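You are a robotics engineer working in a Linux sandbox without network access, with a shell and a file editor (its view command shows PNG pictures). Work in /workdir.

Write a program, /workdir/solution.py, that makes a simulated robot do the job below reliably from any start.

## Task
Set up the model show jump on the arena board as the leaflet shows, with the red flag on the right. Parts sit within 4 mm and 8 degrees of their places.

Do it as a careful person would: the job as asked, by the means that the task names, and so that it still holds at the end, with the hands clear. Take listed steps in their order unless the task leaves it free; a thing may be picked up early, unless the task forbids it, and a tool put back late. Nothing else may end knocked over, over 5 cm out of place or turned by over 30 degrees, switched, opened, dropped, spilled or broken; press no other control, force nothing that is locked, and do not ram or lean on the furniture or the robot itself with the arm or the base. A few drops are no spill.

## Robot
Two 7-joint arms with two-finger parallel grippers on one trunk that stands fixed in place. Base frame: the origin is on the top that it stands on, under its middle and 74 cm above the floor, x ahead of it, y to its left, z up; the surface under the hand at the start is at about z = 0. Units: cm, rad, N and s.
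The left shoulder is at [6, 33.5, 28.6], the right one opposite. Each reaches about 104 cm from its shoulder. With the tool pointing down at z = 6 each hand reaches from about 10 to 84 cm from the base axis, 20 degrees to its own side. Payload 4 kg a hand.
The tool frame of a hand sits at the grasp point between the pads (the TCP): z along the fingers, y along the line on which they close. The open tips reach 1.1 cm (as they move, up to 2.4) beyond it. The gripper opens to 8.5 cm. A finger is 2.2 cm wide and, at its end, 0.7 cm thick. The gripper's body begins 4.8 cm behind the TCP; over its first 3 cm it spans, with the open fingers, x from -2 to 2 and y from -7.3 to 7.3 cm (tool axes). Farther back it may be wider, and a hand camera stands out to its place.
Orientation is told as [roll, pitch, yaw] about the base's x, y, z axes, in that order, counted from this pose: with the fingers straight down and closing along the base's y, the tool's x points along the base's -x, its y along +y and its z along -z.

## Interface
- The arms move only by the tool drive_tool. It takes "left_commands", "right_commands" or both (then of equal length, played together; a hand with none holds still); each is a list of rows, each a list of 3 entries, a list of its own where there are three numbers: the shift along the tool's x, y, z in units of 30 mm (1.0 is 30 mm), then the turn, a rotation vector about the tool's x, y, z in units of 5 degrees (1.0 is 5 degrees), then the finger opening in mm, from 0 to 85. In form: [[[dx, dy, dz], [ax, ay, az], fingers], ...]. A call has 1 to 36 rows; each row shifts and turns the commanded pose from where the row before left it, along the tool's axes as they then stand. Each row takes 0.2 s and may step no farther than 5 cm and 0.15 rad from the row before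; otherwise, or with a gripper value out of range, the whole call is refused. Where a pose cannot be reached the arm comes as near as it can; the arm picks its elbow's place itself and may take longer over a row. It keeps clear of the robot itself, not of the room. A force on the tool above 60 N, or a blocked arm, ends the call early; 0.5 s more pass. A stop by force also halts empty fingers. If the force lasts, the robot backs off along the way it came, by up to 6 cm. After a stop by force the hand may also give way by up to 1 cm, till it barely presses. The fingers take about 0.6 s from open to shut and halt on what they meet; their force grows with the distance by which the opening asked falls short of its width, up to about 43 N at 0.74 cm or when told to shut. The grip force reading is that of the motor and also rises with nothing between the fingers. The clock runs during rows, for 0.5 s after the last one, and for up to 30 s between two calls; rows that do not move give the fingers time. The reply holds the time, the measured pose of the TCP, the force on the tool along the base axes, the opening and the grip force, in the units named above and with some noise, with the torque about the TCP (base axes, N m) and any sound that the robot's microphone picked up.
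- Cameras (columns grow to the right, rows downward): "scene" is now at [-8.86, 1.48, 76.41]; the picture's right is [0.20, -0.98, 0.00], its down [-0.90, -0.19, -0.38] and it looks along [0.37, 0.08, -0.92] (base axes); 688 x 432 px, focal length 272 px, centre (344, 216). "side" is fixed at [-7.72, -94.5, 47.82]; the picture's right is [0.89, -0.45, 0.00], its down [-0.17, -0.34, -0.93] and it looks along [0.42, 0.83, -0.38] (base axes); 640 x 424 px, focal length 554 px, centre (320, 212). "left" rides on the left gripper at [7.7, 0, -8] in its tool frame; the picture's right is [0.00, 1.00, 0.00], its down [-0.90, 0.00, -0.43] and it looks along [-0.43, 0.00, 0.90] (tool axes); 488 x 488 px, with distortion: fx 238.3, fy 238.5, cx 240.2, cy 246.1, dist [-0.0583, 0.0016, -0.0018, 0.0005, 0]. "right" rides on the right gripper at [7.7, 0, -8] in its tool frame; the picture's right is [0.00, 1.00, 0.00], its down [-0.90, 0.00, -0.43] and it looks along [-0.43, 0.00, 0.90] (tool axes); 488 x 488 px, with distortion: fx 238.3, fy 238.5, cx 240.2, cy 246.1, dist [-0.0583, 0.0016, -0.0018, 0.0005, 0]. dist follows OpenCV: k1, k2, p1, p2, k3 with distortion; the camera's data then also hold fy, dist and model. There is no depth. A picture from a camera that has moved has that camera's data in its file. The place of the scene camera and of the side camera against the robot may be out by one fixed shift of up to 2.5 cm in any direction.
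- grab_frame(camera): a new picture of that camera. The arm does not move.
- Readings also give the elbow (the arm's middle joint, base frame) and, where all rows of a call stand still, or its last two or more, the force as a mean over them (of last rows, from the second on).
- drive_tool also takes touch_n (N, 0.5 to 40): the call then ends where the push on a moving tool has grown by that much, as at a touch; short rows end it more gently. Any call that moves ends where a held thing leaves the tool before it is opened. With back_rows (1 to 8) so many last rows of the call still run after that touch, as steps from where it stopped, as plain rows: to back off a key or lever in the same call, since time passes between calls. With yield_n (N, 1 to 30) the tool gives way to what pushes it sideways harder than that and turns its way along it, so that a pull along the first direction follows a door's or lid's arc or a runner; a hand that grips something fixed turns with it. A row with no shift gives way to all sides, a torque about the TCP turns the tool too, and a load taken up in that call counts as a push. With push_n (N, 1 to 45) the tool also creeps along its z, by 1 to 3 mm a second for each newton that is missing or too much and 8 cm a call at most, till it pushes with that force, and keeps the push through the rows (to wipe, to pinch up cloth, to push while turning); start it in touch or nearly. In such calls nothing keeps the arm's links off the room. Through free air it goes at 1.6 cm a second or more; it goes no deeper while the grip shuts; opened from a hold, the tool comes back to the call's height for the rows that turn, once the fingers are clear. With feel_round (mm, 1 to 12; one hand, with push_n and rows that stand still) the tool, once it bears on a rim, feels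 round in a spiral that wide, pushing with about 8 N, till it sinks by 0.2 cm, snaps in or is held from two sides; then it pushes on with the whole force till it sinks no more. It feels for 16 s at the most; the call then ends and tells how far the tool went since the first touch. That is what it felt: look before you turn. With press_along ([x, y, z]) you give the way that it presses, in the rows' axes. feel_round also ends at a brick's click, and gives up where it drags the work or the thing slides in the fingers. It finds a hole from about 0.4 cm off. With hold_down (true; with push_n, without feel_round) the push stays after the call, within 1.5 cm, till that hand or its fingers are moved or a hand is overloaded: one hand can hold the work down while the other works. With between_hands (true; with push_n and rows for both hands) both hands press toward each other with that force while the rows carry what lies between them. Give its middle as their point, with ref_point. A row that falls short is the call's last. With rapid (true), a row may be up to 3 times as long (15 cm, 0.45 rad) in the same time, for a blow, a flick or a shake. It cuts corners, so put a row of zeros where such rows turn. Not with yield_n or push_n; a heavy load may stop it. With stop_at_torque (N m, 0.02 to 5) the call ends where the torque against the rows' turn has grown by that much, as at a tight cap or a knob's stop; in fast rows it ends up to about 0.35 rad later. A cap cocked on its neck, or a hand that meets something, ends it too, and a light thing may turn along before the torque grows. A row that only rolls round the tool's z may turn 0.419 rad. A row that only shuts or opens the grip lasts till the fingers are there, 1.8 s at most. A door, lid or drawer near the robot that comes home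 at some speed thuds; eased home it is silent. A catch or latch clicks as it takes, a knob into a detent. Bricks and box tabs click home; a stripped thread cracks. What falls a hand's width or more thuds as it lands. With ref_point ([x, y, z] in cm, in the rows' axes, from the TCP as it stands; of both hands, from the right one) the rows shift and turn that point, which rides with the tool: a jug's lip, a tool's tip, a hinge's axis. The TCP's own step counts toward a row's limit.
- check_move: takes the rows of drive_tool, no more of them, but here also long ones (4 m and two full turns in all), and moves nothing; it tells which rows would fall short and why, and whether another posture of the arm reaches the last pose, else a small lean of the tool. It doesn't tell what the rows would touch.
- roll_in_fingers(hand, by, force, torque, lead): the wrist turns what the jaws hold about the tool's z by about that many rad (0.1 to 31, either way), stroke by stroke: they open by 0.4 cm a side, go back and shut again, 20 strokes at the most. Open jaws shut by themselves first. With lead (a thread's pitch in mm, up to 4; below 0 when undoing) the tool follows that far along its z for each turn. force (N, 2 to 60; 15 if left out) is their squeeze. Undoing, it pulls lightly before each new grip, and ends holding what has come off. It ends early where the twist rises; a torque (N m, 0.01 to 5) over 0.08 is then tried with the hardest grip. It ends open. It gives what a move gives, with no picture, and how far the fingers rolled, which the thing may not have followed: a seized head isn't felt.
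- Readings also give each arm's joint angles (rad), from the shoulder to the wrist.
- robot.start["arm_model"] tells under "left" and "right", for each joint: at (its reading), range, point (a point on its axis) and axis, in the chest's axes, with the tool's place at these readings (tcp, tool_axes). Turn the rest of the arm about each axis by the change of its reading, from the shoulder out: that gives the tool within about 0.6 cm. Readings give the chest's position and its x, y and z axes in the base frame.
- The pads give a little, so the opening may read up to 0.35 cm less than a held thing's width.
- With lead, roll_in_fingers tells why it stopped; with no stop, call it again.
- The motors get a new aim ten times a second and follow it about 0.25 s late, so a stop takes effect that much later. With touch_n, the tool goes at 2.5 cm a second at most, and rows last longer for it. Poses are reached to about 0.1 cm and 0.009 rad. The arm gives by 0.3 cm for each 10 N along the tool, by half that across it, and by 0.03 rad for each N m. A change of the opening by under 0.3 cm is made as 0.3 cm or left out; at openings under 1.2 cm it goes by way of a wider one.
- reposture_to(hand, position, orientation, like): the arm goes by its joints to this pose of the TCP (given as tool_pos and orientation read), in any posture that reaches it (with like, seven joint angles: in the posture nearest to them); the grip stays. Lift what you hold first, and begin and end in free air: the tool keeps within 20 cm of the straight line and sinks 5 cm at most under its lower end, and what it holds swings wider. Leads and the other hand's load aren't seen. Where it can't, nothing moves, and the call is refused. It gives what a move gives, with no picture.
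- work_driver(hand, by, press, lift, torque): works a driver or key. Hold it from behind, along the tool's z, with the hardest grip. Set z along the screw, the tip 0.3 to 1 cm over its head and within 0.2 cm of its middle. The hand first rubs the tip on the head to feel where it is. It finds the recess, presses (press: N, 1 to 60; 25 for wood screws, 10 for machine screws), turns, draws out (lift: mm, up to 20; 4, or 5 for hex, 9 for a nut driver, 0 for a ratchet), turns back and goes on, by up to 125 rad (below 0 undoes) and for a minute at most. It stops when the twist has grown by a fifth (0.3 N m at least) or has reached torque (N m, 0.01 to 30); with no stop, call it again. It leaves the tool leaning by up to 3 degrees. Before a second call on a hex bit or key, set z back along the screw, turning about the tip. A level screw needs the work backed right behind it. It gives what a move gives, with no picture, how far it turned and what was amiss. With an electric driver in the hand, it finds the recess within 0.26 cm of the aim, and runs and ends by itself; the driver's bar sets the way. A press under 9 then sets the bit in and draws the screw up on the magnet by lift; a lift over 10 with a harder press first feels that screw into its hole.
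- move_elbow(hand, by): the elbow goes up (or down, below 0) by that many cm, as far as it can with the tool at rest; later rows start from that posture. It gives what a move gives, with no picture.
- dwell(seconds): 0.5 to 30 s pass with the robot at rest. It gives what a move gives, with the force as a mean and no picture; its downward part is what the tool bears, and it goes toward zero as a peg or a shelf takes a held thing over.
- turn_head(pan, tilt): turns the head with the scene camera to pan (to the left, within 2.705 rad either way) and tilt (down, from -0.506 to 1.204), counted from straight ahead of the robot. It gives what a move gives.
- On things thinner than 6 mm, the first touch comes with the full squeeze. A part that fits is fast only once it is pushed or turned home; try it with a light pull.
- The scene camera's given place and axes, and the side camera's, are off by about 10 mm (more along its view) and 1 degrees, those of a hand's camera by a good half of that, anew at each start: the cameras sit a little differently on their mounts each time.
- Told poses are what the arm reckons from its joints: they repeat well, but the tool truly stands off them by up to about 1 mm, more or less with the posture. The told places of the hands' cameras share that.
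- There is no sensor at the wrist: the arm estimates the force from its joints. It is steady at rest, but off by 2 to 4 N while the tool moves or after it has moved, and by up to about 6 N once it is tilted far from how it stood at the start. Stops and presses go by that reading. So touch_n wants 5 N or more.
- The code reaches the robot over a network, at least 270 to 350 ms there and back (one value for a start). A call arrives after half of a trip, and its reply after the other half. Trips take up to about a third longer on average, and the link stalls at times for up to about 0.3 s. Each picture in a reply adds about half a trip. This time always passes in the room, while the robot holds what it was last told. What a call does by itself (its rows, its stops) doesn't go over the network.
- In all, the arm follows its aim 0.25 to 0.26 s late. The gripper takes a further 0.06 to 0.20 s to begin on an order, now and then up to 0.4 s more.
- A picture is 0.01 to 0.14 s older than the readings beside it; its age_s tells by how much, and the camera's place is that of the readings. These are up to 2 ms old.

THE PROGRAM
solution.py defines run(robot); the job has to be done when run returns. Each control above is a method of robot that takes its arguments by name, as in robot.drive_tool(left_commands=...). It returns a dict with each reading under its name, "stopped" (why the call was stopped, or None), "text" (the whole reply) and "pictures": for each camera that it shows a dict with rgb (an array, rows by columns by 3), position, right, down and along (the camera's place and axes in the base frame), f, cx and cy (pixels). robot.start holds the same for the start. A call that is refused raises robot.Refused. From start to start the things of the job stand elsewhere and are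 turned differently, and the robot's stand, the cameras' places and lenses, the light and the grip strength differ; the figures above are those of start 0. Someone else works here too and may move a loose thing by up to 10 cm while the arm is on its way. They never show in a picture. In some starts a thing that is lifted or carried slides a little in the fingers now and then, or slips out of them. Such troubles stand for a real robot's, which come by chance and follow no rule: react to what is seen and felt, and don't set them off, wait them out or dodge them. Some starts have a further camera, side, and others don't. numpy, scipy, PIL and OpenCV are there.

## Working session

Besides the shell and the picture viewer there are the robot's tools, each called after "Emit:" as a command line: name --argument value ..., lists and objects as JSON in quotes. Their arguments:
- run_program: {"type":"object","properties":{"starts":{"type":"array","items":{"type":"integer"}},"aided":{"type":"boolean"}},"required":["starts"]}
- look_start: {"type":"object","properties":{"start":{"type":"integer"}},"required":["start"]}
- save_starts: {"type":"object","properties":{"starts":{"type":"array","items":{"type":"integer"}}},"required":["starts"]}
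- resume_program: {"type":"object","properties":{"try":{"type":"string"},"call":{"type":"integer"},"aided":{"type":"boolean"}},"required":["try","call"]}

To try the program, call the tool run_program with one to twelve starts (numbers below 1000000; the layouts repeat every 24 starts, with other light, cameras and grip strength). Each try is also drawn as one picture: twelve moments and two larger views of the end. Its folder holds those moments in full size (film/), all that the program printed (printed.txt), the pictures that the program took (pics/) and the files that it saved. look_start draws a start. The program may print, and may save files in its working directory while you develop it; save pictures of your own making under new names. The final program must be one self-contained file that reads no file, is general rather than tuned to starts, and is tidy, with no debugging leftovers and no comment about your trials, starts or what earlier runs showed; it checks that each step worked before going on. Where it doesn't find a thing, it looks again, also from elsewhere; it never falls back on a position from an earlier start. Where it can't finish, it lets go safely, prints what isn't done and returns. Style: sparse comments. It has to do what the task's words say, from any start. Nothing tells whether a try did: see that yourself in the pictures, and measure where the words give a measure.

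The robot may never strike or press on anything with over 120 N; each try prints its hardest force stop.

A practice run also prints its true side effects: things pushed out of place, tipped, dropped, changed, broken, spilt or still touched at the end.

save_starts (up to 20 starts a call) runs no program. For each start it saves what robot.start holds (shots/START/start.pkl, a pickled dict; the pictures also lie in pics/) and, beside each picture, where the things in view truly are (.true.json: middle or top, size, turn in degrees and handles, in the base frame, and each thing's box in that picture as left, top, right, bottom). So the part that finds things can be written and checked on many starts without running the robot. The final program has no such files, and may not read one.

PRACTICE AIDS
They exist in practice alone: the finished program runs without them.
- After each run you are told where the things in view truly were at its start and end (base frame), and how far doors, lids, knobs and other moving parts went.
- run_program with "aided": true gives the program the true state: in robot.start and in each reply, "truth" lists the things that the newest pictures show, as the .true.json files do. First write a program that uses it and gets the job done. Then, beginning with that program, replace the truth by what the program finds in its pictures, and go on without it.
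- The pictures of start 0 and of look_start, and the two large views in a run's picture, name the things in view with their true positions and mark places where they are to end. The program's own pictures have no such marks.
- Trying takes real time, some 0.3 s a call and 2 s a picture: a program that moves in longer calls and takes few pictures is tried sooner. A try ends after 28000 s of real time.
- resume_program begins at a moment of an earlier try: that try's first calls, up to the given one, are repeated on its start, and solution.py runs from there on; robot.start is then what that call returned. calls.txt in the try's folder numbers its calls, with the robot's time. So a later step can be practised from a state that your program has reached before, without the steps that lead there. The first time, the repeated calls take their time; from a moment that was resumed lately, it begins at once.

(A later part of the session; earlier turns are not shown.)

```bash
cd /workdir && cat src/60_*.py src/70_*.py
```

```text
# ---------------------------------------------------------------- moving an arm

SWINGS = np.array([0, 0.4, -0.4, 0.8, -0.8])
OVER_LOOSE_THINGS = 8.0


def line(A, B, step):
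    count = int(max(1, np.ceil(apart(A, B) / step), np.ceil(angle(A, B) / 0.12)))
    return [between(A, B, (i + 1) / count) for i in range(count)]


def lowest(solid):
    return solid.corners()[..., 2].min()


def swept(solid, poses):
    return join([solid.at(T) for T in poses])


class Space:
    """What an arm keeps clear of: the things on the bench, and fixtures that include their margins."""

    def __init__(self, kin, things, fixtures):
        self.kin, self.things, self.fixtures = kin, things, fixtures
        self.column = fixtures + kin.base.grown(0.8)

    def arm_gap(self, q):
        """The least room that the links have at rows of joint angles, beyond what they should."""
        ends, t = self.kin.bones(q), np.linspace(0, 1, 10)[:, None]
        points = ends[:, :-1, None] * (1 - t) + ends[:, 1:, None] * t
        radii = np.broadcast_to(LINK_RADII[:, None], points.shape[:-1]).ravel()
        tools = self.kin.chain(q)[0]
        upper_arm = (points[:, 0] - tools[:, None, :3, 3]) @ tools[:, :3, :3]
        points = points.reshape(-1, 3)
        return min((self.fixtures.distance(points) - radii).min(), (self.things.distance(points) - radii).min() - 2,
                   (points[:, 2] - radii).min() - 3, HAND_BODY.distance(upper_arm.reshape(-1, 3)).min() - LINK_RADII[0] - 1)

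    def arm_fits(self, q, room, slack=0.0):
        return self.kin.room(q).min() >= room and self.arm_gap(q) >= slack

    def postures(self, poses):
        """Joint angles that reach all the poses, for each swing of the elbow that does; the best first."""
        q, room = self.kin.solve(np.tile(poses, (len(SWINGS), 1, 1)), np.repeat(SWINGS, len(poses)))
        q, room = q.reshape(len(SWINGS), -1, 7), room.reshape(len(SWINGS), -1).min(1)
        costs = 0.5 * np.abs(SWINGS) + 4 * np.maximum(0.4 - room, 0)
        for i in np.argsort(costs):
            if room[i] > 0.12 and np.ptp(q[i], axis=0).max() < 1.6 and self.arm_fits(q[i], 0.12):
                yield q[i], costs[i]

    def joint_line(self, stops, step):
        rows = []
        for a, b in zip(stops, stops[1:]):
            tools = self.kin.chain(np.linspace(a, b, 9))[0]
            count = max(max(apart(A, B) / step, angle(A, B) / 0.125) for A, B in zip(tools, tools[1:]))
            rows.append(np.linspace(a, b, 2 + int(max(8 * count, np.abs(b - a).max() / 0.14)))[1:])
        return np.vstack(rows)

    def route(self, q, start, q_goal, goal, solid, step):
        """A way up, across and down: the poses of each leg, and the joint angles across."""
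        rng = np.random.default_rng(0)
        slack = min(0, solid.at(start).gap(self.column, 0), self.arm_gap(q[None])) - 0.1

        def rise(q, T, height, margin):
            lift = height - lowest(solid.at(T))
            if lift < 0.3:
                return [], q, T
            poses = line(T, shifted(T, lift * Z), step)
            rows, hands = self.kin.follow(q, poses), swept(solid, poses)
            if hands.gap(self.column, 0) >= slack and hands.gap(self.things, 1) >= margin and self.arm_fits(rows, 0.03, slack):
                return poses, rows[-1], poses[-1]

        levels = [(rise(q, start, h, -np.inf), rise(q_goal, goal, h, 0.5)) for h in OVER_LOOSE_THINGS + 1 + 3 * np.arange(9)]
        ups, downs = ([end for end in ends if end] for ends in zip(*levels))
        levels = [level for level in levels if all(level)]
        for attempt in range(400 if ups and downs else 0):
            if attempt < len(levels):
                (up, a, _), (down, b, _) = levels[attempt]
                stops = [a, b]
            else:
                (up, a, _), (down, b, _) = ups[rng.integers(len(ups))], downs[rng.integers(len(downs))]
                spread = np.array([1, 0.7, 0.7, 1, 1, 1, 2]) * (0.15 + attempt / 600)
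                shares = np.sort(rng.uniform(0.1, 0.9, 1 + attempt % 2))
                stops = [a] + [a + t * (b - a) + rng.normal(0, spread) for t in shares] + [b]
            rows = self.joint_line(stops, step)
            across = self.kin.chain(rows)[0]
            if across[:, 2, 2].max() > max(-0.7, start[2, 2], goal[2, 2]) + 0.1:
                continue
            hands = swept(solid, across)
            if (lowest(hands) > OVER_LOOSE_THINGS and hands.gap(self.things, 2) >= 2
                    and hands.gap(self.column, 0) >= slack and self.arm_fits(rows, 0.03, slack)):
                across[-1] = down[-1] if down else goal
                return up, list(across), (down[-2::-1] + [goal]) if down else [], rows
        return None


class Arm:
    """One arm: what it was last told, what it reads and what it holds."""

    def __init__(self, robot, name):
        start = robot.start
        self.robot, self.name = robot, name
        self.kin = Kinematics(start['arm_model'][name], pose(start['chest position'], np.array(start['chest axes']).T))
        self.read(start)
        self.aim, self.opening, self.mount = self.tool, min(self.width, 8.5), np.eye(4)
        self.load = self.hold = self.rest = None

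    def read(self, reply):
        R = Rotation.from_euler('xyz', reply[self.name + '_orientation']).as_matrix() @ DOWN
        self.tool = pose(reply[self.name + '_tool_pos'], R)
        self.q = np.array(reply[self.name + '_joint angles'])
        self.width = reply[self.name + '_grip_width']
        self.force = np.array(reply[self.name + '_contact_force'])

    def body(self):
        return join([self.kin.base, self.kin.links(self.q), hand_solid(self.width).at(self.tool)])

    def carried(self):
        hand = hand_solid(self.width)
        return hand + self.load.kind.solid.at(self.hold) if self.load else hand

    def call(self, control, **arguments):
        try:
            reply = getattr(self.robot, control)(**arguments)
        except self.robot.Refused as refusal:
            raise Trouble(f'{control} was refused: {refusal}')
        self.read(reply)
        if reply['stopped']:
            self.aim = pose(self.tool[:3, 3], self.aim[:3, :3])
        if apart(self.aim, self.tool) > 0.25 or angle(self.aim, self.tool) > rad(0.8):
            self.aim = self.tool
        if self.load and self.width < self.opening + 0.25:
            raise Trouble(f'the {self.load.kind.name} slipped out of the fingers')
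        return reply['stopped']

    def drive(self, poses, **options):
        """Runs rows through the poses; tells whether a touch ended them."""
        for i in range(0, len(poses), 36):
            batch = poses[i:i + 36]
            steps = [inv(A) @ B for A, B in zip([self.aim] + batch, batch)]
            rows = [[(S[:3, 3] / 3).tolist(), (rotvec(S[:3, :3]) / rad(5)).tolist(), float(10 * self.opening)] for S in steps]
            self.aim = batch[-1]
            stopped = self.call('drive_tool', **{self.name + '_commands': rows}, **options)
            if stopped and options:
                return True
            if stopped:
                raise Trouble(f'the {self.name} arm {stopped}')
            if not options and (apart(self.tool, batch[-1]) > 1 or angle(self.tool, batch[-1]) > rad(4)):
                raise Trouble(f'the {self.name} arm fell short')
        return False

    def move(self, T, step=3.0, **options):
        return self.drive(line(self.aim, T, step), **options)

    def move_exactly(self, T, within=0.025):
        """Moves by what the readings say is missing, till they agree."""
        for _ in range(4):
            miss = inv(self.tool) @ T
            if np.linalg.norm((T - self.tool)[:2, 3]) < within and apart(self.tool, T) < 0.15 and angle(self.tool, T) < 0.004:
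                return
            self.move(self.aim @ miss, 1.0)

    def set_fingers(self, opening):
        self.opening = float(np.clip(opening, 0, 8.5))
        self.drive([self.aim] * 3)

    def reposture(self, T, like):
        self.aim = T
        turn = Rotation.from_matrix(T[:3, :3] @ DOWN).as_euler('xyz')
        stopped = self.call('reposture_to', hand=self.name, position=T[:3, 3].tolist(), orientation=turn.tolist(),
                            like=like.tolist())
        if stopped:
            raise Trouble(f'the {self.name} arm {stopped}')

    def travel(self, goal, space, onward=()):
        """Goes to a pose by a clear way, arriving in a posture that can go on to the onward poses."""
        solid, step = self.carried(), 3.2 if self.load else 4.5
        for q, _ in itertools.islice(space.postures(np.array([goal, *onward])), 2):
            way = space.route(self.q, self.aim, q[0], goal, solid, step)
            if way:
                break
        else:
            raise Trouble(f'no clear way for the {self.name} arm')
        up, across, down, rows = way
        poses = up + up[-1:] + across + (across[-1:] if down else []) + down
        ahead = [T for A, B in zip([goal, *onward], onward) for T in line(A, B, 3)]
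        tracked = self.kin.follow(self.q, poses + ahead)
        slack = min(0, space.arm_gap(self.q[None])) - 0.1
        room = min(0.1, self.kin.room(self.q[None])[0] - 0.03)
        if abs(tracked[-1, 2]) < 1.1 and space.arm_fits(tracked, room, slack):
            self.drive(poses)
            return
        self.drive(up)
        for i in list(range(5, len(rows) - 2, 6)) + [len(rows) - 1]:
            self.reposture(across[i], rows[i])
        self.drive(down)


# ---------------------------------------------------------------- choosing a grasp

TILTS = rad([0, 12, -12, 24, -24, 37, -37, 45, -45, 53, -53])
BACK_OFF, TIP_CLEARANCE, DIRECT_LIMIT = 8.5, 0.25, 5.0


def backed_off(T, by=BACK_OFF):
    return T @ pose(-by * Z)


def grasps(kind, T):
    """Ways to take a thing that lies at T."""
    for g in kind.grips:
        across = T[:3, :3] @ g.across
        if abs(across[2]) > 0.4:
            continue
        for flip, tilt, back in itertools.product((1, -1), TILTS, (0, 0.35, 0.7)):
            y = flip * across
            z = spin(y * tilt) @ unit(y * y[2] - Z)
            tip = place(T, g.at) + (g.depth - back) * z
            tip[2] = max(tip[2], TIP_CLEARANCE + 1.1 * abs(np.sin(tilt)) + (g.width / 2 + 1.4) * abs(y[2]))
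            if (tip - place(T, g.at)) @ z > -0.15:
                tool = pose(tip - tip_reach(g.width) * z, np.column_stack([np.cross(y, z), y, z]))
                yield SimpleNamespace(tool=tool, hold=inv(tool) @ T, width=g.width,
                                      cost=g.cost + 3 * abs(tilt) + 2 * back)


def stretch(kin, T):
    """The cost of reaching far; infinite where the wrist would be too near or too far."""
    wrist = np.linalg.norm(T[:3, 3] - kin.lengths[2] * T[:3, 2] - kin.shoulder)
    return 0.06 * max(wrist - 55, 0) if 24.6 < wrist < 71 else np.inf


def hand_gap(space, poses, opening, width):
    """The room that the hand has along these poses, open, and at the first of them also shut."""
    fingers = swept(finger_solid(opening), poses) + finger_solid(width).at(poses[0])
    body = swept(HAND_BODY, poses)
    if lowest(fingers) < TIP_CLEARANCE - 0.05 or lowest(body) < 1 or (fingers + body).gap(space.column, 0) < 0:
        return -1.0
    return min(fingers.gap(space.things, 1), body.gap(space.things, 1.5) - 0.5)


def lift_poses(tool):
    """A thing leaves its seat straight up, then goes back the way the hand came."""
    return [shifted(tool, 2 * Z), shifted(backed_off(tool, 4), 2 * Z)]


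def taking(space, kind, grasp):
    """The cost of taking a thing by a grasp and how wide to open for it, or None."""
    poses = [backed_off(grasp.tool, by) for by in (0, 1.5, 3.5, 6, BACK_OFF)]
    own = kind.solid.at(grasp.hold)
    if (finger_solid(grasp.width + 0.3) + HAND_BODY).gap(own, 0.1) < 0.1:
        return None
    if swept(own, lift_poses(grasp.tool)).gap(space.column, 0) < -0.6:
        return None
    for spare, extra in ((1.5, 0), (0.8, 1)):
        gap = hand_gap(space, poses, grasp.width + spare, grasp.width)
        if gap > 0.15 and hand_solid(grasp.width + spare).at(poses[-1]).gap(space.things, 1) >= 1:
            for _, cost in space.postures(np.array([poses[-1], poses[0], *lift_poses(grasp.tool), shifted(poses[-1], 8 * Z)])):
                return cost + extra + 2 * max(0.6 - gap, 0), grasp.width + spare
            return None


def setting(space, kind, grasp, goal, entry):
    """The cost of setting a thing that is held by a grasp down at a goal, or None."""
    tool = goal @ inv(grasp.hold)
    poses = [shifted(tool, by * Z) for by in (0, 1.2, 2.5, 4.5, 7, entry + 5, BACK_OFF)]
    gap = hand_gap(space, poses, grasp.width + 0.8, grasp.width)
    if gap > 0.12 and swept(kind.solid.at(grasp.hold), poses).gap(space.column, 0) > -0.6:
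        for _, cost in space.postures(np.array([poses[-2], tool, shifted(tool, 15 * Z)])):
            return cost + 2 * max(0.25 - gap, 0)


def best_plan(arms, things, goals, space_for, reluctance, limit=np.inf):
    """The cheapest way to bring one of the things to one of the goals with one arm."""
    options = []
    for thing, arm in itertools.product(things, arms):
        for grasp in grasps(thing.kind, thing.T):
            first = grasp.cost + stretch(arm.kin, grasp.tool) + reluctance(arm, grasp.tool, thing)
            for goal, S in itertools.product(goals if first < limit else [], thing.kind.alike):
                tool = goal.T @ S @ inv(grasp.hold)
                cost = first + goal.cost + stretch(arm.kin, tool) + 0.01 * apart(tool, grasp.tool)
                if tool[2, 2] < -0.55 and cost < limit:
                    options.append((cost + reluctance(arm, tool), arm, thing, grasp, goal, S))
    best, taken = None, {}
    for cost, arm, thing, grasp, goal, S in sorted(options, key=lambda option: option[0]):
        if cost >= limit:
            break
        space = space_for(arm, thing)
        if id(grasp) not in taken:
            taken[id(grasp)] = taking(space, thing.kind, grasp)
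        if taken[id(grasp)] and cost + taken[id(grasp)][0] < limit:
            extra = setting(space, thing.kind, grasp, goal.T @ S, goal.entry)
            if extra is not None and cost + taken[id(grasp)][0] + extra < limit:
                limit = cost + taken[id(grasp)][0] + extra
                best = SimpleNamespace(arm=arm, thing=thing, grasp=grasp, goal=goal, turn=S, cost=limit,
                                       opening=taken[id(grasp)][1])
    return best
```

```bash
cd /workdir && cat src/80_*.py src/dev_hook.py
```

```text
# ---------------------------------------------------------------- what is known of the bench

def slot(name, kind, at, entry):
    """A part's place on the board; entry is how far above it the part begins to go in."""
    return SimpleNamespace(name=name, kind=kind, at=at, entry=entry, filled=False, T=None, cost=0.0)


def leaflet_steps():
    """The slots in the leaflet's order. The board's x is to the right as seen from the planters' side."""
    sides = {1: 'right', -1: 'left'}
    recess = BOARD_TOP - RECESS_FLOOR
    steps = [[slot('the wall', WALL, flat(0, 0, RECESS_FLOOR), recess)],
             [slot(f'the {sides[s]} planter', PLANTER, flat(s * PLANTER_X, PLANTER_Y, RECESS_FLOOR), recess) for s in sides]]
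    steps += [[slot(f'the {sides[s]} {size} standard', STANDARD[size], flat(s * SOCKET_X, y, SOCKET_FLOOR),
                    BOARD_TOP - SOCKET_FLOOR) for s in sides] for size, y in SOCKET_Y.items()]
    steps += [[slot(f'the cup on the {sides[s]} {size} standard', CUP,
                    flat(s * SOCKET_X, y, SOCKET_FLOOR + SHOULDER[size], np.pi * (s > 0)), POST_TOP[size] - SHOULDER[size])
               for size, y in SOCKET_Y.items() for s in sides]]
    steps += [[slot(f'the {POLE[size].name}', POLE[size], flat(0, y, SOCKET_FLOOR + SHOULDER[size] + POLE_ON_CUP),
                    POST_TOP[size] - SHOULDER[size] - 0.3)] for size, y in SOCKET_Y.items()]
    top = SOCKET_FLOOR + POST_TOP['tall']
    return steps + [[slot(f'the {FLAG[s].name}', FLAG[s], flat(s * SOCKET_X, SOCKET_Y['tall'], top - FLAG_DEPTH, np.pi * (s < 0)),
                          FLAG_DEPTH)] for s in sides]


class Thing:
    """A loose part, as last seen."""

    def __init__(self, kind, T, error, view=None):
        self.kind, self.T, self.error, self.view, self.doubt = kind, T, error, view, 0

    @property
    def solid(self):
        return self.kind.solid.at(self.T)

    @property
    def middle(self):
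        return place(self.T, self.kind.middle)


def sighting_error(view, point):
    sight = point - view.eye
    return view.slop + 1.2 * (sight @ sight) / max(-sight[2], 0.4 * np.linalg.norm(sight)) / view.f[0]


def refind(view, kind, T, blocks, slack, lean):
    """A part's pose if it shows within about slack of T."""
    found, edges = settle(view, kind, T, blocks, min(slack, 0.5), lean)
    if edges > 0.65 and looks_right(view, kind, found, 0.25):
        return found
    steps = np.array([0, 1, -1, 2, -2]) * max(slack, 0.5)
    moves = np.array(list(itertools.product(steps, steps, steps / max(kind.radius, 2.5))))
    poses = turned(T[None], place(T, kind.middle)[None], moves)[0]
    poses, merits = climb(view, kind, poses, 3, (0.7, 0.35, 0.2))
    poses = list(poses[merits >= merits.max() - 0.3 * abs(merits.max())])
    found, edges = best_fit(view, kind, [found] + poses + rivals(kind, poses[0]), blocks, 0.5, lean)
    return found if edges > 0.45 and looks_right(view, kind, found, 0.25) else None


class World:
    def __init__(self):
        self.board = self.house = self.leaflet = None
        self.steps = leaflet_steps()
        self.slots = [s for step in self.steps for s in step]
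        self.loose, self.stands, self.fallen = [], [], set()
        self.unseen = bench_grid(5)

    def placed(self):
        return [s.kind.solid.at(self.board @ s.at) for s in self.slots if s.filled]

    def things(self, but=None):
        return join([BOARD.solid.at(self.board)] + self.placed() + self.stands + [t.solid for t in self.loose if t is not but])

    def fixtures(self, margin):
        solids = [TRUNK.grown(1.0)]
        if self.house is not None:
            solids.append(box(400, (-5 - margin, 40), (0, 200)).at(self.house))
        if self.leaflet is not None:
            solids.append(LEAFLET.solid.at(self.leaflet).grown(margin))
        return join(solids)

    def on_bench(self, p):
        near = (np.linalg.norm(p, axis=-1) < 90) & (np.linalg.norm(p, axis=-1) > 4)
        if self.house is None or self.leaflet is None:
            return near
        along = place(inv(self.house), p) - (inv(self.house) @ self.leaflet)[0, 3] * X
        x, y, _ = np.moveaxis(place(inv(self.leaflet), p), -1, 0)
        return near & (along[..., 1] < -3) & (np.abs(along[..., 0]) < 78) & ((np.abs(x) > 21) | (y < 0))

    def levels(self, p):
        beyond = (np.abs(place(inv(self.board), p)[:2]) - BOARD.solid.h[0, :2]).max()
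        return [0.0] * bool(beyond > -2) + [BOARD_TOP] * bool(beyond < 1)

    def lacking(self):
        return [kind for kind in KIT if sum(t.kind is kind and not t.doubt for t in self.loose) < self.wanted(kind)]

    def wanted(self, kind):
        return sum(s.kind is kind and not s.filled for s in self.slots)

    def prepare(self, view):
        view.colours = colour_maps(view, None if self.board is None else BOARD.solid.at(self.board))
        view.clear = ~silhouette(view, view.robot)

    def see_room(self, view):
        self.prepare(view)
        house = find_house(view)
        if house is not None:
            leaflet = find_leaflet(view, house, view.robot)
            self.house, self.leaflet = house, self.leaflet if leaflet is None else leaflet

    def see_board(self, view):
        """The board's pose as a picture shows it; it is looked for anew if it has gone."""
        blocks = join([view.robot] + [solid.grown(0.15) for solid in self.placed()] + [t.solid for t in self.loose])
        for slack in (0.3, 1.2):
            T, score = settle(view, BOARD, self.board, blocks, slack)
            if score > 0.5:
                return T
        self.prepare(view)
        return find_board(view, view.robot)

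    def observe(self, view):
        """Follows the known parts in a picture and spots the lacking ones."""
        self.prepare(view)
        covers = [solid.grown(0.3) for solid in self.placed()]
        covers += [] if self.leaflet is None else [LEAFLET.solid.first().at(self.leaflet).grown(0.7)]
        if covers:
            view.clear &= ~silhouette(view, join(covers))
        if view.slop < 0.5:
            seen = (colour_at(view, self.unseen, None) & colour_at(view, self.unseen + 3 * Z, None)
                    & view.inside(view.project(self.unseen), 30) & (np.linalg.norm(self.unseen - view.eye, axis=1) < 48))
            self.unseen = self.unseen[~seen]
        for thing in sorted(self.loose, key=lambda t: np.linalg.norm(t.middle - view.eye)):
            self.track(view, thing)
        blocks = join([view.robot] + self.placed() + [t.solid for t in self.loose if not t.doubt])
        for kind, T in spot_parts(view, self.lacking(), self.levels, self.on_bench, blocks, self.fallen):
            self.add(Thing(kind, T, sighting_error(view, T[:3, 3]), view))

    def track(self, view, thing):
        kind, error = thing.kind, sighting_error(view, thing.middle)
        (whole,), (clear,), _ = agreement(view, kind, thing.T)
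        if clear > max(0.3 * whole, 30) and error < max(1.3 * thing.error, 0.35):
            blocks = join([view.robot] + self.placed() + [t.solid for t in self.loose if t is not thing and not t.doubt])
            T = refind(view, kind, thing.T, blocks, thing.error + error, 0.03 if kind in self.fallen else 0.004)
            if T is None:
                thing.doubt += clear > 0.6 * whole
            else:
                if error < 1.3 * thing.error or unlike(kind, T, thing.T, 2 * error + 0.3):
                    thing.T, thing.error, thing.view = T, error * (whole / clear) ** 0.5, view
                thing.doubt = 0
        if thing.doubt > 1:
            self.loose.remove(thing)
        elif not thing.doubt:
            view.clear &= ~silhouette(view, thing.solid.grown(0.25 + (thing.view is not view) * error))

    def add(self, new):
        """Takes in a newly spotted part, in place of doubtful ones that it accounts for."""
        self.loose = [t for t in self.loose if not (t.doubt and t.solid.gap(new.solid, 0) < 0)] + [new]
        same = [t for t in self.loose if t.kind is new.kind]
        doubtful = [t for t in same if t.doubt]
        if doubtful and len(same) > self.wanted(new.kind):
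            self.loose.remove(min(doubtful, key=lambda t: apart(t.T, new.T)))

    def note_stands(self):
        """The rack and the cradle stay where the standards and the poles stand at first."""
        self.stands = [box(8, 8, (0, 1.7)).at(flat(*t.T[:2, 3])) for t in self.loose if t.kind in STANDARD.values()]
        self.stands += [box(24, 6, (0, 0.5)).at(flat(*t.T[:2, 3], 0, heading(t.T))) for t in self.loose if t.kind in POLE.values()]

    def see_slot(self, view, board, place_):
        """Whether a picture shows a part in its slot; None if it doesn't show enough."""
        others = [s.kind.solid.at(board @ s.at) for s in self.slots if s.filled and s is not place_]
        blocks = join([view.robot, BOARD.solid.at(board)] + others)
        T = board @ place_.at
        shown = len(shown_edges(view, place_.kind.shape, inv(view.T) @ T, blocks.at(inv(view.T)))[0])
        if shown < 25:
            return None
        found, score = settle(view, place_.kind, T, blocks, 0.3, 0.01)
        return bool(score > 0.45 and apart(found, T) < 0.35 and angle(found, T) < rad(7))


def see_load(view, arm):
    """The held part's pose in the tool's frame; it may have slid or turned between the pads."""
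    pads = pose((tip_reach(arm.width) - 1.0) * Z)
    blocks = (finger_solid(arm.width) + PALM).grown(0.12).at(arm.tool)

    def fit(hold, slack, reaches):
        def held(x):
            return pads @ nudge(x) @ inv(pads) @ hold

        result = fit_edges([(view, arm.load.kind.shape, blocks)], lambda x: [inv(view.T) @ arm.tool @ held(x)],
                           [slack, 0.06, slack, 0.005, 0.12 * slack, 0.005], reaches)
        return held(result.x), result.score[0]

    firm = fit(arm.hold, 0.06, [3, 2, 2, 1.5, 1.5])
    slides = itertools.product((0, 0.5, -0.5), (0, 0.5), (0, 0.12, -0.12))
    slid = [fit(pads @ pose((x, 0, z), spin(Y * turn)) @ inv(pads) @ arm.hold, 0.5, [7, 5, 3, 2, 1.5, 1.5])
            for x, z, turn in (slides if firm[1] < 0.75 else [(0, 0, 0)])]
    best = max(slid, key=lambda f: f[1])
    return best if best[1] > firm[1] + 0.08 else firm


# ---- development only: records every picture with the program's state, and logs the calls
import pickle, sys, time, traceback
np.set_printoptions(precision=3, suppress=True, linewidth=200)
LOG, SNAP = open('log.txt', 'w'), open('snaps.pkl', 'wb')
STATE = SimpleNamespace(job=None, clock=0.0, calls=0, pics=0, reply=None)
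def note(*a):
    print('%d/%.0fs' % (STATE.calls, STATE.clock), *a, file=LOG, flush=True)
def brief(T):
    return '%s y%.1f t%.1f' % (T[:3, 3].round(2), np.degrees(heading(T)), np.degrees(np.arccos(min(1, abs(T[2, 2])))))
def snapshot(job):
    w = job.world
    return dict(board=w.board, house=w.house, leaflet=w.leaflet, stands=[(s.c, s.R, s.h) for s in w.stands], unseen=w.unseen,
                loose=[(t.kind.name, t.T, t.error, t.doubt) for t in w.loose], filled=[s.name for s in w.slots if s.filled],
                fallen=[k.name for k in w.fallen], scene_mount=job.scene_mount, margin=job.margin, busy=job.busy and job.busy.name,
                arms={a.name: dict(tool=a.tool, aim=a.aim, q=a.q, width=a.width, opening=a.opening, mount=a.mount, hold=a.hold,
                                   load=a.load and a.load.kind.name) for a in job.arms})
class Recorder:
    def __init__(s, robot):
        s.robot, s.start, s.Refused = robot, robot.start, robot.Refused
    def __getattr__(s, name):
        def call(**kw):
            try:
                r = getattr(s.robot, name)(**kw)
            except s.Refused as e:
                note(name, 'REFUSED', e); raise
            STATE.calls += 1; STATE.clock = r.get('clock', STATE.clock)
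            where = [f.name for f in traceback.extract_stack()[-9:-1] if f.name not in ('call', 'drive', 'look', 'wrapped', 'run', 'build', 'plain_run')]
            if name == 'grab_frame':
                pic = dict(r['pictures'][kw['camera']]); pic['rgb'] = cv2.imencode('.png', pic['rgb'])[1]
                pickle.dump(dict(snapshot(STATE.job), where=where, cam=kw['camera'], pic=pic, truth=r.get('truth'), call=STATE.calls), SNAP); SNAP.flush()
                note('PIC', STATE.pics, kw['camera'], '>'.join(where[-3:])); STATE.pics += 1
            elif name != 'turn_head':
                h = kw.get('hand') or ('left' if 'left_commands' in kw else 'right')
                T = pose(r[h + '_tool_pos'], Rotation.from_euler('xyz', r[h + '_orientation']).as_matrix() @ DOWN)
                a = STATE.job.arms[h == 'right']
                extra = r['text'] if 'feel_round' in kw or (r['stopped'] and 'as much as was asked' not in r['stopped']) or 'short' in r['text'] or 'sound' in r['text'] else ''
                note('   ', name[:5], h[0], '>'.join(where[-2:]), len(kw.get(h + '_commands', [])), brief(T), 'err', (T - a.aim)[:3, 3].round(2), '%.2f' % np.degrees(angle(T, a.aim)),
                     'w', r[h + '_grip_width'], 'F', r[h + '_contact_force'], 'q', np.round(r[h + '_joint angles'], 1), 'TOUCH' if r['stopped'] else '', extra.replace('\n', ' | ')[:1500])
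            return r
        return call
def logged(owner, name, tell):
    f = owner[name] if isinstance(owner, dict) else getattr(owner, name)
    def wrapped(*a, **k):
        t = time.process_time(); r = f(*a, **k)
        note(name, tell(r, *a), '(%.1fs)' % (time.process_time() - t)); return r
    owner.__setitem__(name, wrapped) if isinstance(owner, dict) else setattr(owner, name, wrapped)
logged(Job, 'choose', lambda p, *a: (p.thing.kind.name, brief(p.thing.T), p.arm.name, 'w', p.grasp.width, brief(p.grasp.tool), getattr(p.goal, 'name', 'STAGE'), 'cost %.1f' % p.cost))
logged(World, 'observe', lambda r, w, v: ('lack', [k.name for k in w.lacking()], [(t.kind.name, brief(t.T), float(round(t.error, 2)), int(t.doubt)) for t in w.loose if t.view is v or t.doubt]))
logged(World, 'see_board', lambda T, *a: None if T is None else brief(T))
logged(World, 'see_slot', lambda r, w, v, b, s: (s.name, r))
logged(Job, 'lower', lambda r, *a: 'short %.2f' % r)
logged(Job, 'sight_slot', lambda T, *a: brief(T))
logged(globals(), 'see_load', lambda r, v, arm: ('score %.2f' % r[1], 'moved', (r[0] - arm.hold)[:3, 3].round(2), np.degrees(rotvec(r[0][:3, :3] @ arm.hold[:3, :3].T)).round(1)))
logged(globals(), 'fit_mount', lambda r, *a: (r[0][:3, 3], np.degrees(rotvec(r[0][:3, :3])), brief(r[1])))
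logged(globals(), 'find_board', lambda T, *a: None if T is None else brief(T))
plain_init, plain_run, plain_print = Job.__init__, run, print
def init(self, robot):
    STATE.job = self; plain_init(self, robot)
Job.__init__ = init
def print(*a, **k):
    if not k: plain_print('%d/%.0fs' % (STATE.calls, STATE.clock), *a, file=LOG, flush=True)
    plain_print(*a, **k)
def run(robot):
    t = time.time()
    pickle.dump({k: v for k, v in robot.start.items() if k != 'pictures'}, SNAP)
    plain_run(Recorder(robot))
    print('sim %.0f s, real %.0f s, %d pictures' % (STATE.clock, time.time() - t, STATE.pics))
```

```bash
cd /workdir && cat src/90_*.py
```

```text
# ---------------------------------------------------------------- the job

CAMERA_AT, CAMERA_ALONG = np.array([7.7, 0, -8]), np.array([-0.433, 0, 0.901])
OVER_ALL_PARTS = box(400, 400, (0, 17))


def vantage(target, azimuth, lean, height):
    """The tool pose whose camera looks at a point from a height."""
    R = spin(Z * azimuth) @ spin(-Y * lean) @ DOWN
    along = R @ CAMERA_ALONG
    return pose(target + along * (height - target[2]) / along[2] - R @ CAMERA_AT, R)


class Job:
    def __init__(self, robot):
        self.robot, self.world = robot, World()
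        self.arms = [Arm(robot, name) for name in HANDS]
        self.scene_mount, self.margin = np.eye(4), 5.0
        self.busy, self.view, self.overview = None, None, None
        self.failed = []
        self.rng = np.random.default_rng(0)

    # ---- getting about and looking

    def other(self, arm):
        return self.arms[arm is self.arms[0]]

    def space(self, arm, but=None, high=False, parked=False):
        other, things = self.other(arm), self.world.things(but)
        body = other.rest.body if parked else other.body()
        return Space(arm.kin, things + OVER_ALL_PARTS if high else things, self.world.fixtures(self.margin) + body.grown(1.2))

    def choose_rest(self, arm):
        """A high, folded pose, as far round to the arm's own side as the house wall allows."""
        for azimuth in np.sign(arm.kin.shoulder[1]) * rad(np.arange(-40, 101, 10)):
            T = flat(*arm.kin.shoulder[:2], 50, azimuth) @ pose(26 * X, spin(Z * np.pi) @ DOWN)
            hand = hand_solid(8.5).at(T)
            if hand.gap(self.world.fixtures(self.margin), 2) >= 2 or not arm.rest:
                body = join([arm.kin.base, arm.kin.links(arm.kin.solve(T, 0)[0][0]), hand])
                arm.rest = SimpleNamespace(T=T, body=body)
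            else:
                break

    def park(self, arm):
        if apart(arm.tool, arm.rest.T) > 2:
            arm.travel(arm.rest.T, self.space(arm, high=True))

    def use(self, arm):
        self.park(self.other(arm))
        self.busy = arm

    def look(self, arm=None):
        camera = arm.name if arm else 'scene'
        view = View(self.robot.grab_frame(camera=camera)['pictures'][camera], arm.mount if arm else self.scene_mount)
        view.slop, view.tool = (0.0, arm.tool) if arm else (0.8, None)
        parts = [TRUNK] + [a.body() for a in self.arms if a is not arm]
        parts = [join(parts).grown(0.8)]
        if arm:
            parts += [(arm.kin.base + arm.kin.links(arm.q)).grown(0.5), (finger_solid(arm.width).grown(0.2) + PALM).at(arm.tool)]
            parts += [arm.load.kind.solid.at(arm.tool @ arm.hold).grown(0.25)] if arm.load else []
        view.robot = join(parts)
        self.view = view
        return view

    def vantages(self, arm, target, points):
        """Tool poses to look at a target from, each with its lean and the points that it would show."""
        fixed = join([TRUNK, self.other(arm).rest.body, arm.kin.base] + [s.grown(-0.1) for s in self.world.placed()])
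        start = self.rng.uniform(0, 0.5)
        for azimuth, lean, height in itertools.product(start + rad(np.arange(0, 360, 30)), rad([0, 20, -20, 35]), (32, 38)):
            T = vantage(target, azimuth, lean, height)
            if stretch(arm.kin, T) < 1:
                eye = place(T, CAMERA_AT)
                shows = unit(points - eye) @ T[:3, :3] @ CAMERA_ALONG > np.cos(rad(40))
                shows[shows] = ~(fixed + (finger_solid(8.5) + PALM).at(T)).hides(eye, points[shows])
                yield SimpleNamespace(arm=arm, T=T, target=target, shows=shows, cost=abs(lean) + 0.03 * (height - 32))

    def look_from(self, options):
        """Goes to the first of the vantages that can be reached and takes a picture."""
        spaces = {arm: self.space(arm, high=True, parked=True) for arm in self.arms}
        for option in options:
            arm, space = option.arm, spaces[option.arm]
            hand = hand_solid(8.5).at(option.T)
            if hand.gap(space.things, 3) < 3 or hand.gap(space.column, 1) < 1:
                continue
            if any(cost < 0.8 for _, cost in space.postures(option.T[None])):
                self.use(arm)
                arm.opening = 8.5
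                try:
                    arm.travel(option.T, self.space(arm, high=True))
                except Trouble:
                    continue
                return self.look(arm)

    def look_at(self, target, points):
        """A picture of the first point with as many of the others as may be."""
        options = [v for arm in self.arms for v in self.vantages(arm, target, points) if v.shows[0]]
        most = max([v.shows.sum() for v in options], default=1)
        options.sort(key=lambda v: v.cost + 0.3 * (v.arm is not self.busy) - 2 * v.shows.sum() / most + self.rng.uniform(0, 0.2))
        return self.look_from(options)

    # ---- finding things

    def survey(self):
        world = self.world
        pan, tilt = self.robot.start['head pan, tilt']
        for by in (0, 0.5, -0.5, 0):
            if by or self.view:
                self.robot.turn_head(pan=pan + by, tilt=tilt)
            if world.leaflet is None or world.board is None:
                world.see_room(self.look())
                world.board = find_board(self.view, self.view.robot, 1.5) if world.board is None else world.board
            if not by and world.leaflet is not None and world.board is not None:
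                break
        if world.board is None:
            raise Trouble("the board wasn't found")
        for arm in self.arms:
            self.choose_rest(arm)
        views = [view for arm in self.arms for view in self.calibrate(arm)]
        self.park(self.busy)
        self.calibrate_scene(self.look())
        self.margin = 1.2
        for arm in self.arms:
            self.choose_rest(arm)
        for view in views + [self.overview]:
            world.observe(view)
        self.search(lambda: not world.lacking(), world.board[:3, 3])
        world.note_stands()

    def calibrate(self, arm):
        """Finds how the hand's camera truly sits, from pictures of the board from several sides."""
        world = self.world
        points = place(world.board, BOARD.shape.points[::8])
        options = [v for x in (-7, 7) for v in self.vantages(arm, place(world.board, (x, 0, BOARD_TOP)), points)]
        views, boards = [], []
        for _ in range(8):
            def cost(v):
                turns_from = [angle(v.T, view.tool) for view in views]
                if not views:
                    return 2 * v.cost - 3 * v.shows.mean() + 0.1 * angle(v.T, arm.tool)
                same_end = np.linalg.norm(v.target - views[-1].on_level(views[-1].centre, BOARD_TOP)) < 7
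                return 2 * v.cost - 3 * v.shows.mean() + 2 * max(1.1 - min(turns_from), 0) + 0.1 * turns_from[-1] + same_end
            options.sort(key=cost)
            view = self.look_from(options)
            if view is None:
                break
            options = [v for v in options if angle(v.T, view.tool) > 0.1]
            world.prepare(view)
            T = find_board(view, view.robot, 0.7, world.board)
            if T is not None:
                views.append(view)
                boards.append(T)
            if len(views) == 4:
                break
        if len(views) < 3:
            raise Trouble(f"the {arm.name} camera didn't see the board")
        arm.mount, world.board = fit_mount(views, boards)
        return views

    def calibrate_scene(self, view):
        world = self.world
        world.prepare(view)
        T = find_board(view, view.robot, 1.5, world.board)
        if T is not None:
            self.scene_mount = fit_mount([view], [T], world.board)[0]
        world.see_room(view)
        self.overview = view

    def search(self, found, near):
        """Looks over the bench, outward from a point, till found() or till all of it has been seen."""
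        world = self.world
        while not found():
            points = world.unseen[world.on_bench(world.unseen)]
            if not len(points):
                return False
            bare = colour_at(self.overview, points[:, None] + bench_grid(1, 3.6), 'wood').mean(1) > 0.97
            points = points[np.argsort(np.linalg.norm(points - near * [1, 1, 0], axis=1) + 50 * bare)]
            close = points[np.linalg.norm(points - points[0], axis=1) < 32]
            view = self.look_at((points[0] + close.mean(0)) / 2, close + 2 * Z)
            if view:
                world.observe(view)
            world.unseen = world.unseen[np.linalg.norm(world.unseen - points[0], axis=1) > (1 if view else 8)]
        return True

    def find(self, kind):
        world = self.world

        def known():
            return [t for t in world.loose if t.kind is kind]

        for again in range(3):
            if self.search(known, self.busy.tool[:3, 3]):
                return known()
            world.unseen = bench_grid(5)
            if again:
                world.fallen.add(kind)
        raise Unfound(f"a {kind.name} wasn't found")

    # ---- bringing a part to its place

    def reluctance(self, arm, tool, thing=None):
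        cost = 2.5 * sum(a is arm and apart(T, tool) < 1.5 and angle(T, tool) < 0.3 for a, T in self.failed)
        if thing is None:
            return cost
        there = apart(backed_off(tool), arm.tool) < 2 and angle(tool, arm.tool) < 0.15
        return cost + 0.4 * (arm is not self.busy) + 3 * thing.doubt + 0.1 * angle(tool, arm.tool) - 0.7 * there

    def plan(self, things, goals, limit=np.inf):
        spaces = {(arm, thing): self.space(arm, thing, parked=True) for arm in self.arms for thing in things}
        return best_plan(self.arms, things, goals, lambda *key: spaces[key], self.reluctance, limit)

    def free_spots(self, kind, R, but=None):
        """Poses on bare bench for a part turned by R, well within reach."""
        world, spots = self.world, []
        around = world.things(but) + world.fixtures(self.margin + 3)
        grid = bench_grid(4, 62)
        reach = np.array([np.linalg.norm(grid[:, :2] - arm.kin.shoulder[:2], axis=1) for arm in self.arms])
        for p in grid[np.argsort(np.maximum(np.abs(reach - 46).max(0), 8) + 0.1 * np.abs(reach - 46).min(0))]:
            if any(np.linalg.norm(p[:2] - T[:2, 3]) < 7 for T in spots):
                continue
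            for yaw in rad(np.arange(0, 360, 45)):
                T = flat(*p, yaw) @ kind.resting(R, 0.0)
                solid = kind.solid.at(T)
                ground = solid.grown(2).corners().reshape(-1, 3) * [1, 1, 0]
                if solid.gap(around, 5) >= 4.5 and colour_at(self.overview, ground, 'wood').mean() > 0.8:
                    spots.append(T)
            if len(spots) >= 20:
                break
        return spots

    def choose(self, things, slots):
        """A plan straight to a slot, or else to a spot on the bench from where that is easier."""
        for s in slots:
            s.T = self.world.board @ s.at
        best = self.plan(things, slots, DIRECT_LIMIT)
        if best:
            return best
        kind, goals = things[0].kind, []
        for T in self.free_spots(kind, np.eye(3)):
            onward = self.plan([Thing(kind, T, 0)], slots, DIRECT_LIMIT - 1)
            if onward:
                goals.append(SimpleNamespace(T=T, entry=0.0, cost=onward.cost + 1.5, kind=None))
        best = self.plan(things, slots + goals)
        if best is None:
            goals = [SimpleNamespace(T=T, entry=0.0, cost=0.0, kind=None)
                     for R in kind.rests[1:] for T in self.free_spots(kind, R) if abs(R[2, 2]) < 0.5]
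            best = self.plan(things, goals)
        if best is None:
            for thing in things:
                thing.error, thing.doubt = 2.0, 1
            raise Trouble(f'no way to take the {kind.name}')
        return best

    def approach(self, slots):
        """Brings a hand over a part and looks, till the plan rests on a close, fresh picture."""
        world = self.world
        for _ in range(8):
            plan = self.choose(self.find(slots[0].kind), slots)
            arm, thing, tool = plan.arm, plan.thing, plan.grasp.tool
            if (thing.view is self.view and self.view.tool is arm.tool and apart(arm.tool, backed_off(tool)) < 2.5
                    and angle(arm.tool, tool) < 0.2):
                return plan
            self.use(arm)
            arm.opening = max(plan.opening, 5.0)
            try:
                arm.travel(backed_off(tool), self.space(arm), [tool] + lift_poses(tool))
            except Trouble:
                self.failed.append((arm, tool))
                continue
            thing.error = max(thing.error, 0.3)
            world.observe(self.look(arm))
            if thing.view is not self.view and thing in world.loose:
                self.failed.append((arm, tool))
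                thing.doubt = 1
                self.reopen(thing.middle)
                self.search(lambda: thing.kind not in world.lacking() or self.searched(thing.middle), thing.middle)
        raise Trouble(f"the {slots[0].kind.name} wasn't seen well enough to take")

    def reopen(self, point):
        """The bench round a point has to be looked at again."""
        grid = bench_grid(5)
        self.world.unseen = np.unique(np.vstack([self.world.unseen, grid[np.linalg.norm(grid - point, axis=1) < 16]]), axis=0)

    def searched(self, point):
        return not (np.linalg.norm(self.world.unseen - point, axis=1) < 14).any()

    def take(self, plan):
        arm, thing, grasp = plan.arm, plan.thing, plan.grasp
        arm.opening = plan.opening
        arm.drive(line(arm.aim, backed_off(grasp.tool), 1) + [backed_off(grasp.tool)] * 2)
        met = arm.move(grasp.tool, 0.45, touch_n=9)
        if not met:
            arm.move_exactly(grasp.tool, 0.06)
            arm.set_fingers(grasp.width - 0.8)
        if met or abs(arm.width - grasp.width) > 0.2:
            arm.set_fingers(plan.opening)
            arm.move(backed_off(grasp.tool))
            self.failed += [(arm, grasp.tool)] * met
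            thing.view, thing.error = None, 1.0
            raise Trouble(f'the fingers missed the {thing.kind.name}')
        self.world.loose.remove(thing)
        off = (inv(arm.tool) @ grasp.tool)[:3, 3] * [1, 0, 1]
        arm.load, arm.hold = thing, shifted(grasp.hold, off)
        first, second = (T @ inv(grasp.tool) @ arm.aim for T in lift_poses(grasp.tool))
        arm.drive(line(arm.aim, first, 0.5) + [first] + line(first, second, 1.5))

    def let_go(self, arm):
        arm.move(shifted(arm.aim, 0.05 * Z))
        arm.load = None
        arm.set_fingers(arm.width + 0.8)
        top = shifted(arm.aim, BACK_OFF * Z)
        arm.drive(line(arm.aim, shifted(arm.aim, 2 * Z), 0.7) + line(shifted(arm.aim, 2 * Z), top, 1.7))

    def lower(self, arm, tool, entry):
        """Lowers the load to its seat, slowly where it enters and lands; tells how far short it stopped."""
        heights, height = [], (arm.tool - tool)[2, 3]
        start = height
        while height > -0.5:
            height -= 0.12 if height < 0.5 or abs(height - entry) < 0.6 else 0.35
            heights.append(height)
        arm.drive([shifted(arm.aim, (h - start) * Z) for h in heights], touch_n=6)
        return (arm.tool - tool)[2, 3]

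    def put_down(self, arm, T):
        tool = T @ inv(arm.hold)
        arm.travel(shifted(tool, 4 * Z), self.space(arm), [tool])
        arm.hold = see_load(self.look(arm), arm)[0]
        tool = T @ inv(arm.hold)
        arm.move(shifted(tool, 4 * Z))
        self.lower(arm, tool, 0.0)
        thing = Thing(arm.load.kind, T, 0.5)
        self.let_go(arm)
        self.world.loose.append(thing)
        self.world.observe(self.look(arm))

    def sight_slot(self, arm, at):
        """The tool pose that would seat the load, from one picture of both it and the board."""
        view = self.look(arm)
        arm.hold, score = see_load(view, arm)
        board = self.world.see_board(view)
        if board is None or score < 0.35:
            raise Trouble(f"the {'board' if board is None else arm.load.kind.name} wasn't seen at the slot")
        self.world.board = flat(*board[:2, 3], 0, heading(board))
        return board @ at @ inv(arm.hold)

    def fit_in(self, plan):
        arm, goal, world = plan.arm, plan.goal, self.world
        at = goal.at @ plan.turn
        tool = world.board @ at @ inv(arm.hold)
        for _ in range(3):
            arm.travel(shifted(tool, (goal.entry + 3) * Z), self.space(arm), [tool])
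            before, tool = tool, self.sight_slot(arm, at)
            if apart(before, tool) < 1.5:
                break
        tolerance = min(0.5 * goal.entry, 0.3)
        for attempt in range(3):
            arm.move(shifted(tool, (goal.entry + 3) * Z))
            arm.move(shifted(tool, (goal.entry + 0.7) * Z), 1.0)
            tool = self.sight_slot(arm, at)
            arm.move_exactly(shifted(tool, (goal.entry + 0.4) * Z))
            short = self.lower(arm, tool, goal.entry)
            if short > tolerance and attempt:
                down = (-arm.aim[2, :3]).tolist()
                arm.drive([arm.aim] * 2, push_n=10, feel_round=3, press_along=down)
                short = (arm.tool - tool)[2, 3]
            if -0.45 < short < tolerance:
                break
            arm.move(shifted(arm.aim, (goal.entry + 1 - short) * Z), 0.5)
        else:
            self.failed += [(arm, tool), (arm, plan.grasp.tool)]
            raise Trouble(f"{goal.name} didn't go home")
        self.let_go(arm)
        goal.filled = True
        self.inspect([goal], self.look(arm))

    def inspect(self, slots, view=None):
        """Checks in pictures that slots hold their parts; those that don't are empty again."""
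        world = self.world
        votes = {s.name: 0 for s in slots}
        for _ in range(3 + len(slots) // 3):
            open_ = [s for s in slots if votes[s.name] in (0, -1)]
            if not open_:
                break
            points = np.array([place(world.board @ s.at, s.kind.middle + [0, 0, s.kind.middle[2] + 0.7]) for s in open_])
            view = view or self.look_at((points[0] + points.mean(0)) / 2, points)
            board = view and world.see_board(view)
            for s in open_ if board is not None else []:
                there = world.see_slot(view, board, s)
                votes[s.name] = 1 if there else votes[s.name] - (there is not None)
            view = None
        for s in slots:
            if votes[s.name] < 0:
                s.filled = False
                world.fallen.add(s.kind)
                self.reopen(place(world.board, s.at[:3, 3]))
        return all(s.filled for s in slots)

    def recover(self):
        """Empties the hands after a trouble."""
        for arm in self.arms:
            if arm.load and arm.width < arm.opening + 0.25:
                self.world.fallen.add(arm.load.kind)
                self.reopen(arm.tool[:3, 3] * [1, 1, 0])
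                arm.load = None
            elif arm.load:
                kind = arm.load.kind
                held = (arm.tool @ arm.hold)[:3, :3]
                grasp = SimpleNamespace(hold=arm.hold, width=arm.width)
                R = max(kind.rests, key=lambda R: R[2] @ held[2])
                space = self.space(arm)
                for T in self.free_spots(kind, R):
                    if setting(space, kind, grasp, T, 0.0) is not None:
                        self.put_down(arm, T)
                        break

    def build(self):
        world = self.world
        for _ in range(70):
            slots = next(filter(None, ([s for s in step if not s.filled] for step in world.steps)), None)
            try:
                self.recover()
                if slots is None:
                    if self.inspect(world.slots):
                        return
                    continue
                plan = self.approach(slots)
                self.take(plan)
                if plan.goal.kind:
                    self.fit_in(plan)
                else:
                    self.put_down(plan.arm, plan.goal.T @ plan.turn)
            except Trouble as trouble:
                print(f'Trying again: {trouble}.')


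def run(robot):
    job = Job(robot)
    try:
        job.survey()
        job.build()
    except (Trouble, Unfound) as trouble:
        print(f'Stopping: {trouble}.')
    for arm in job.arms:
        if arm.rest:
            job.park(arm)
    undone = [s.name for s in job.world.slots if not s.filled]
    print('Not done: ' + ', '.join(undone) + '.' if undone else 'The jump is set up.')
```

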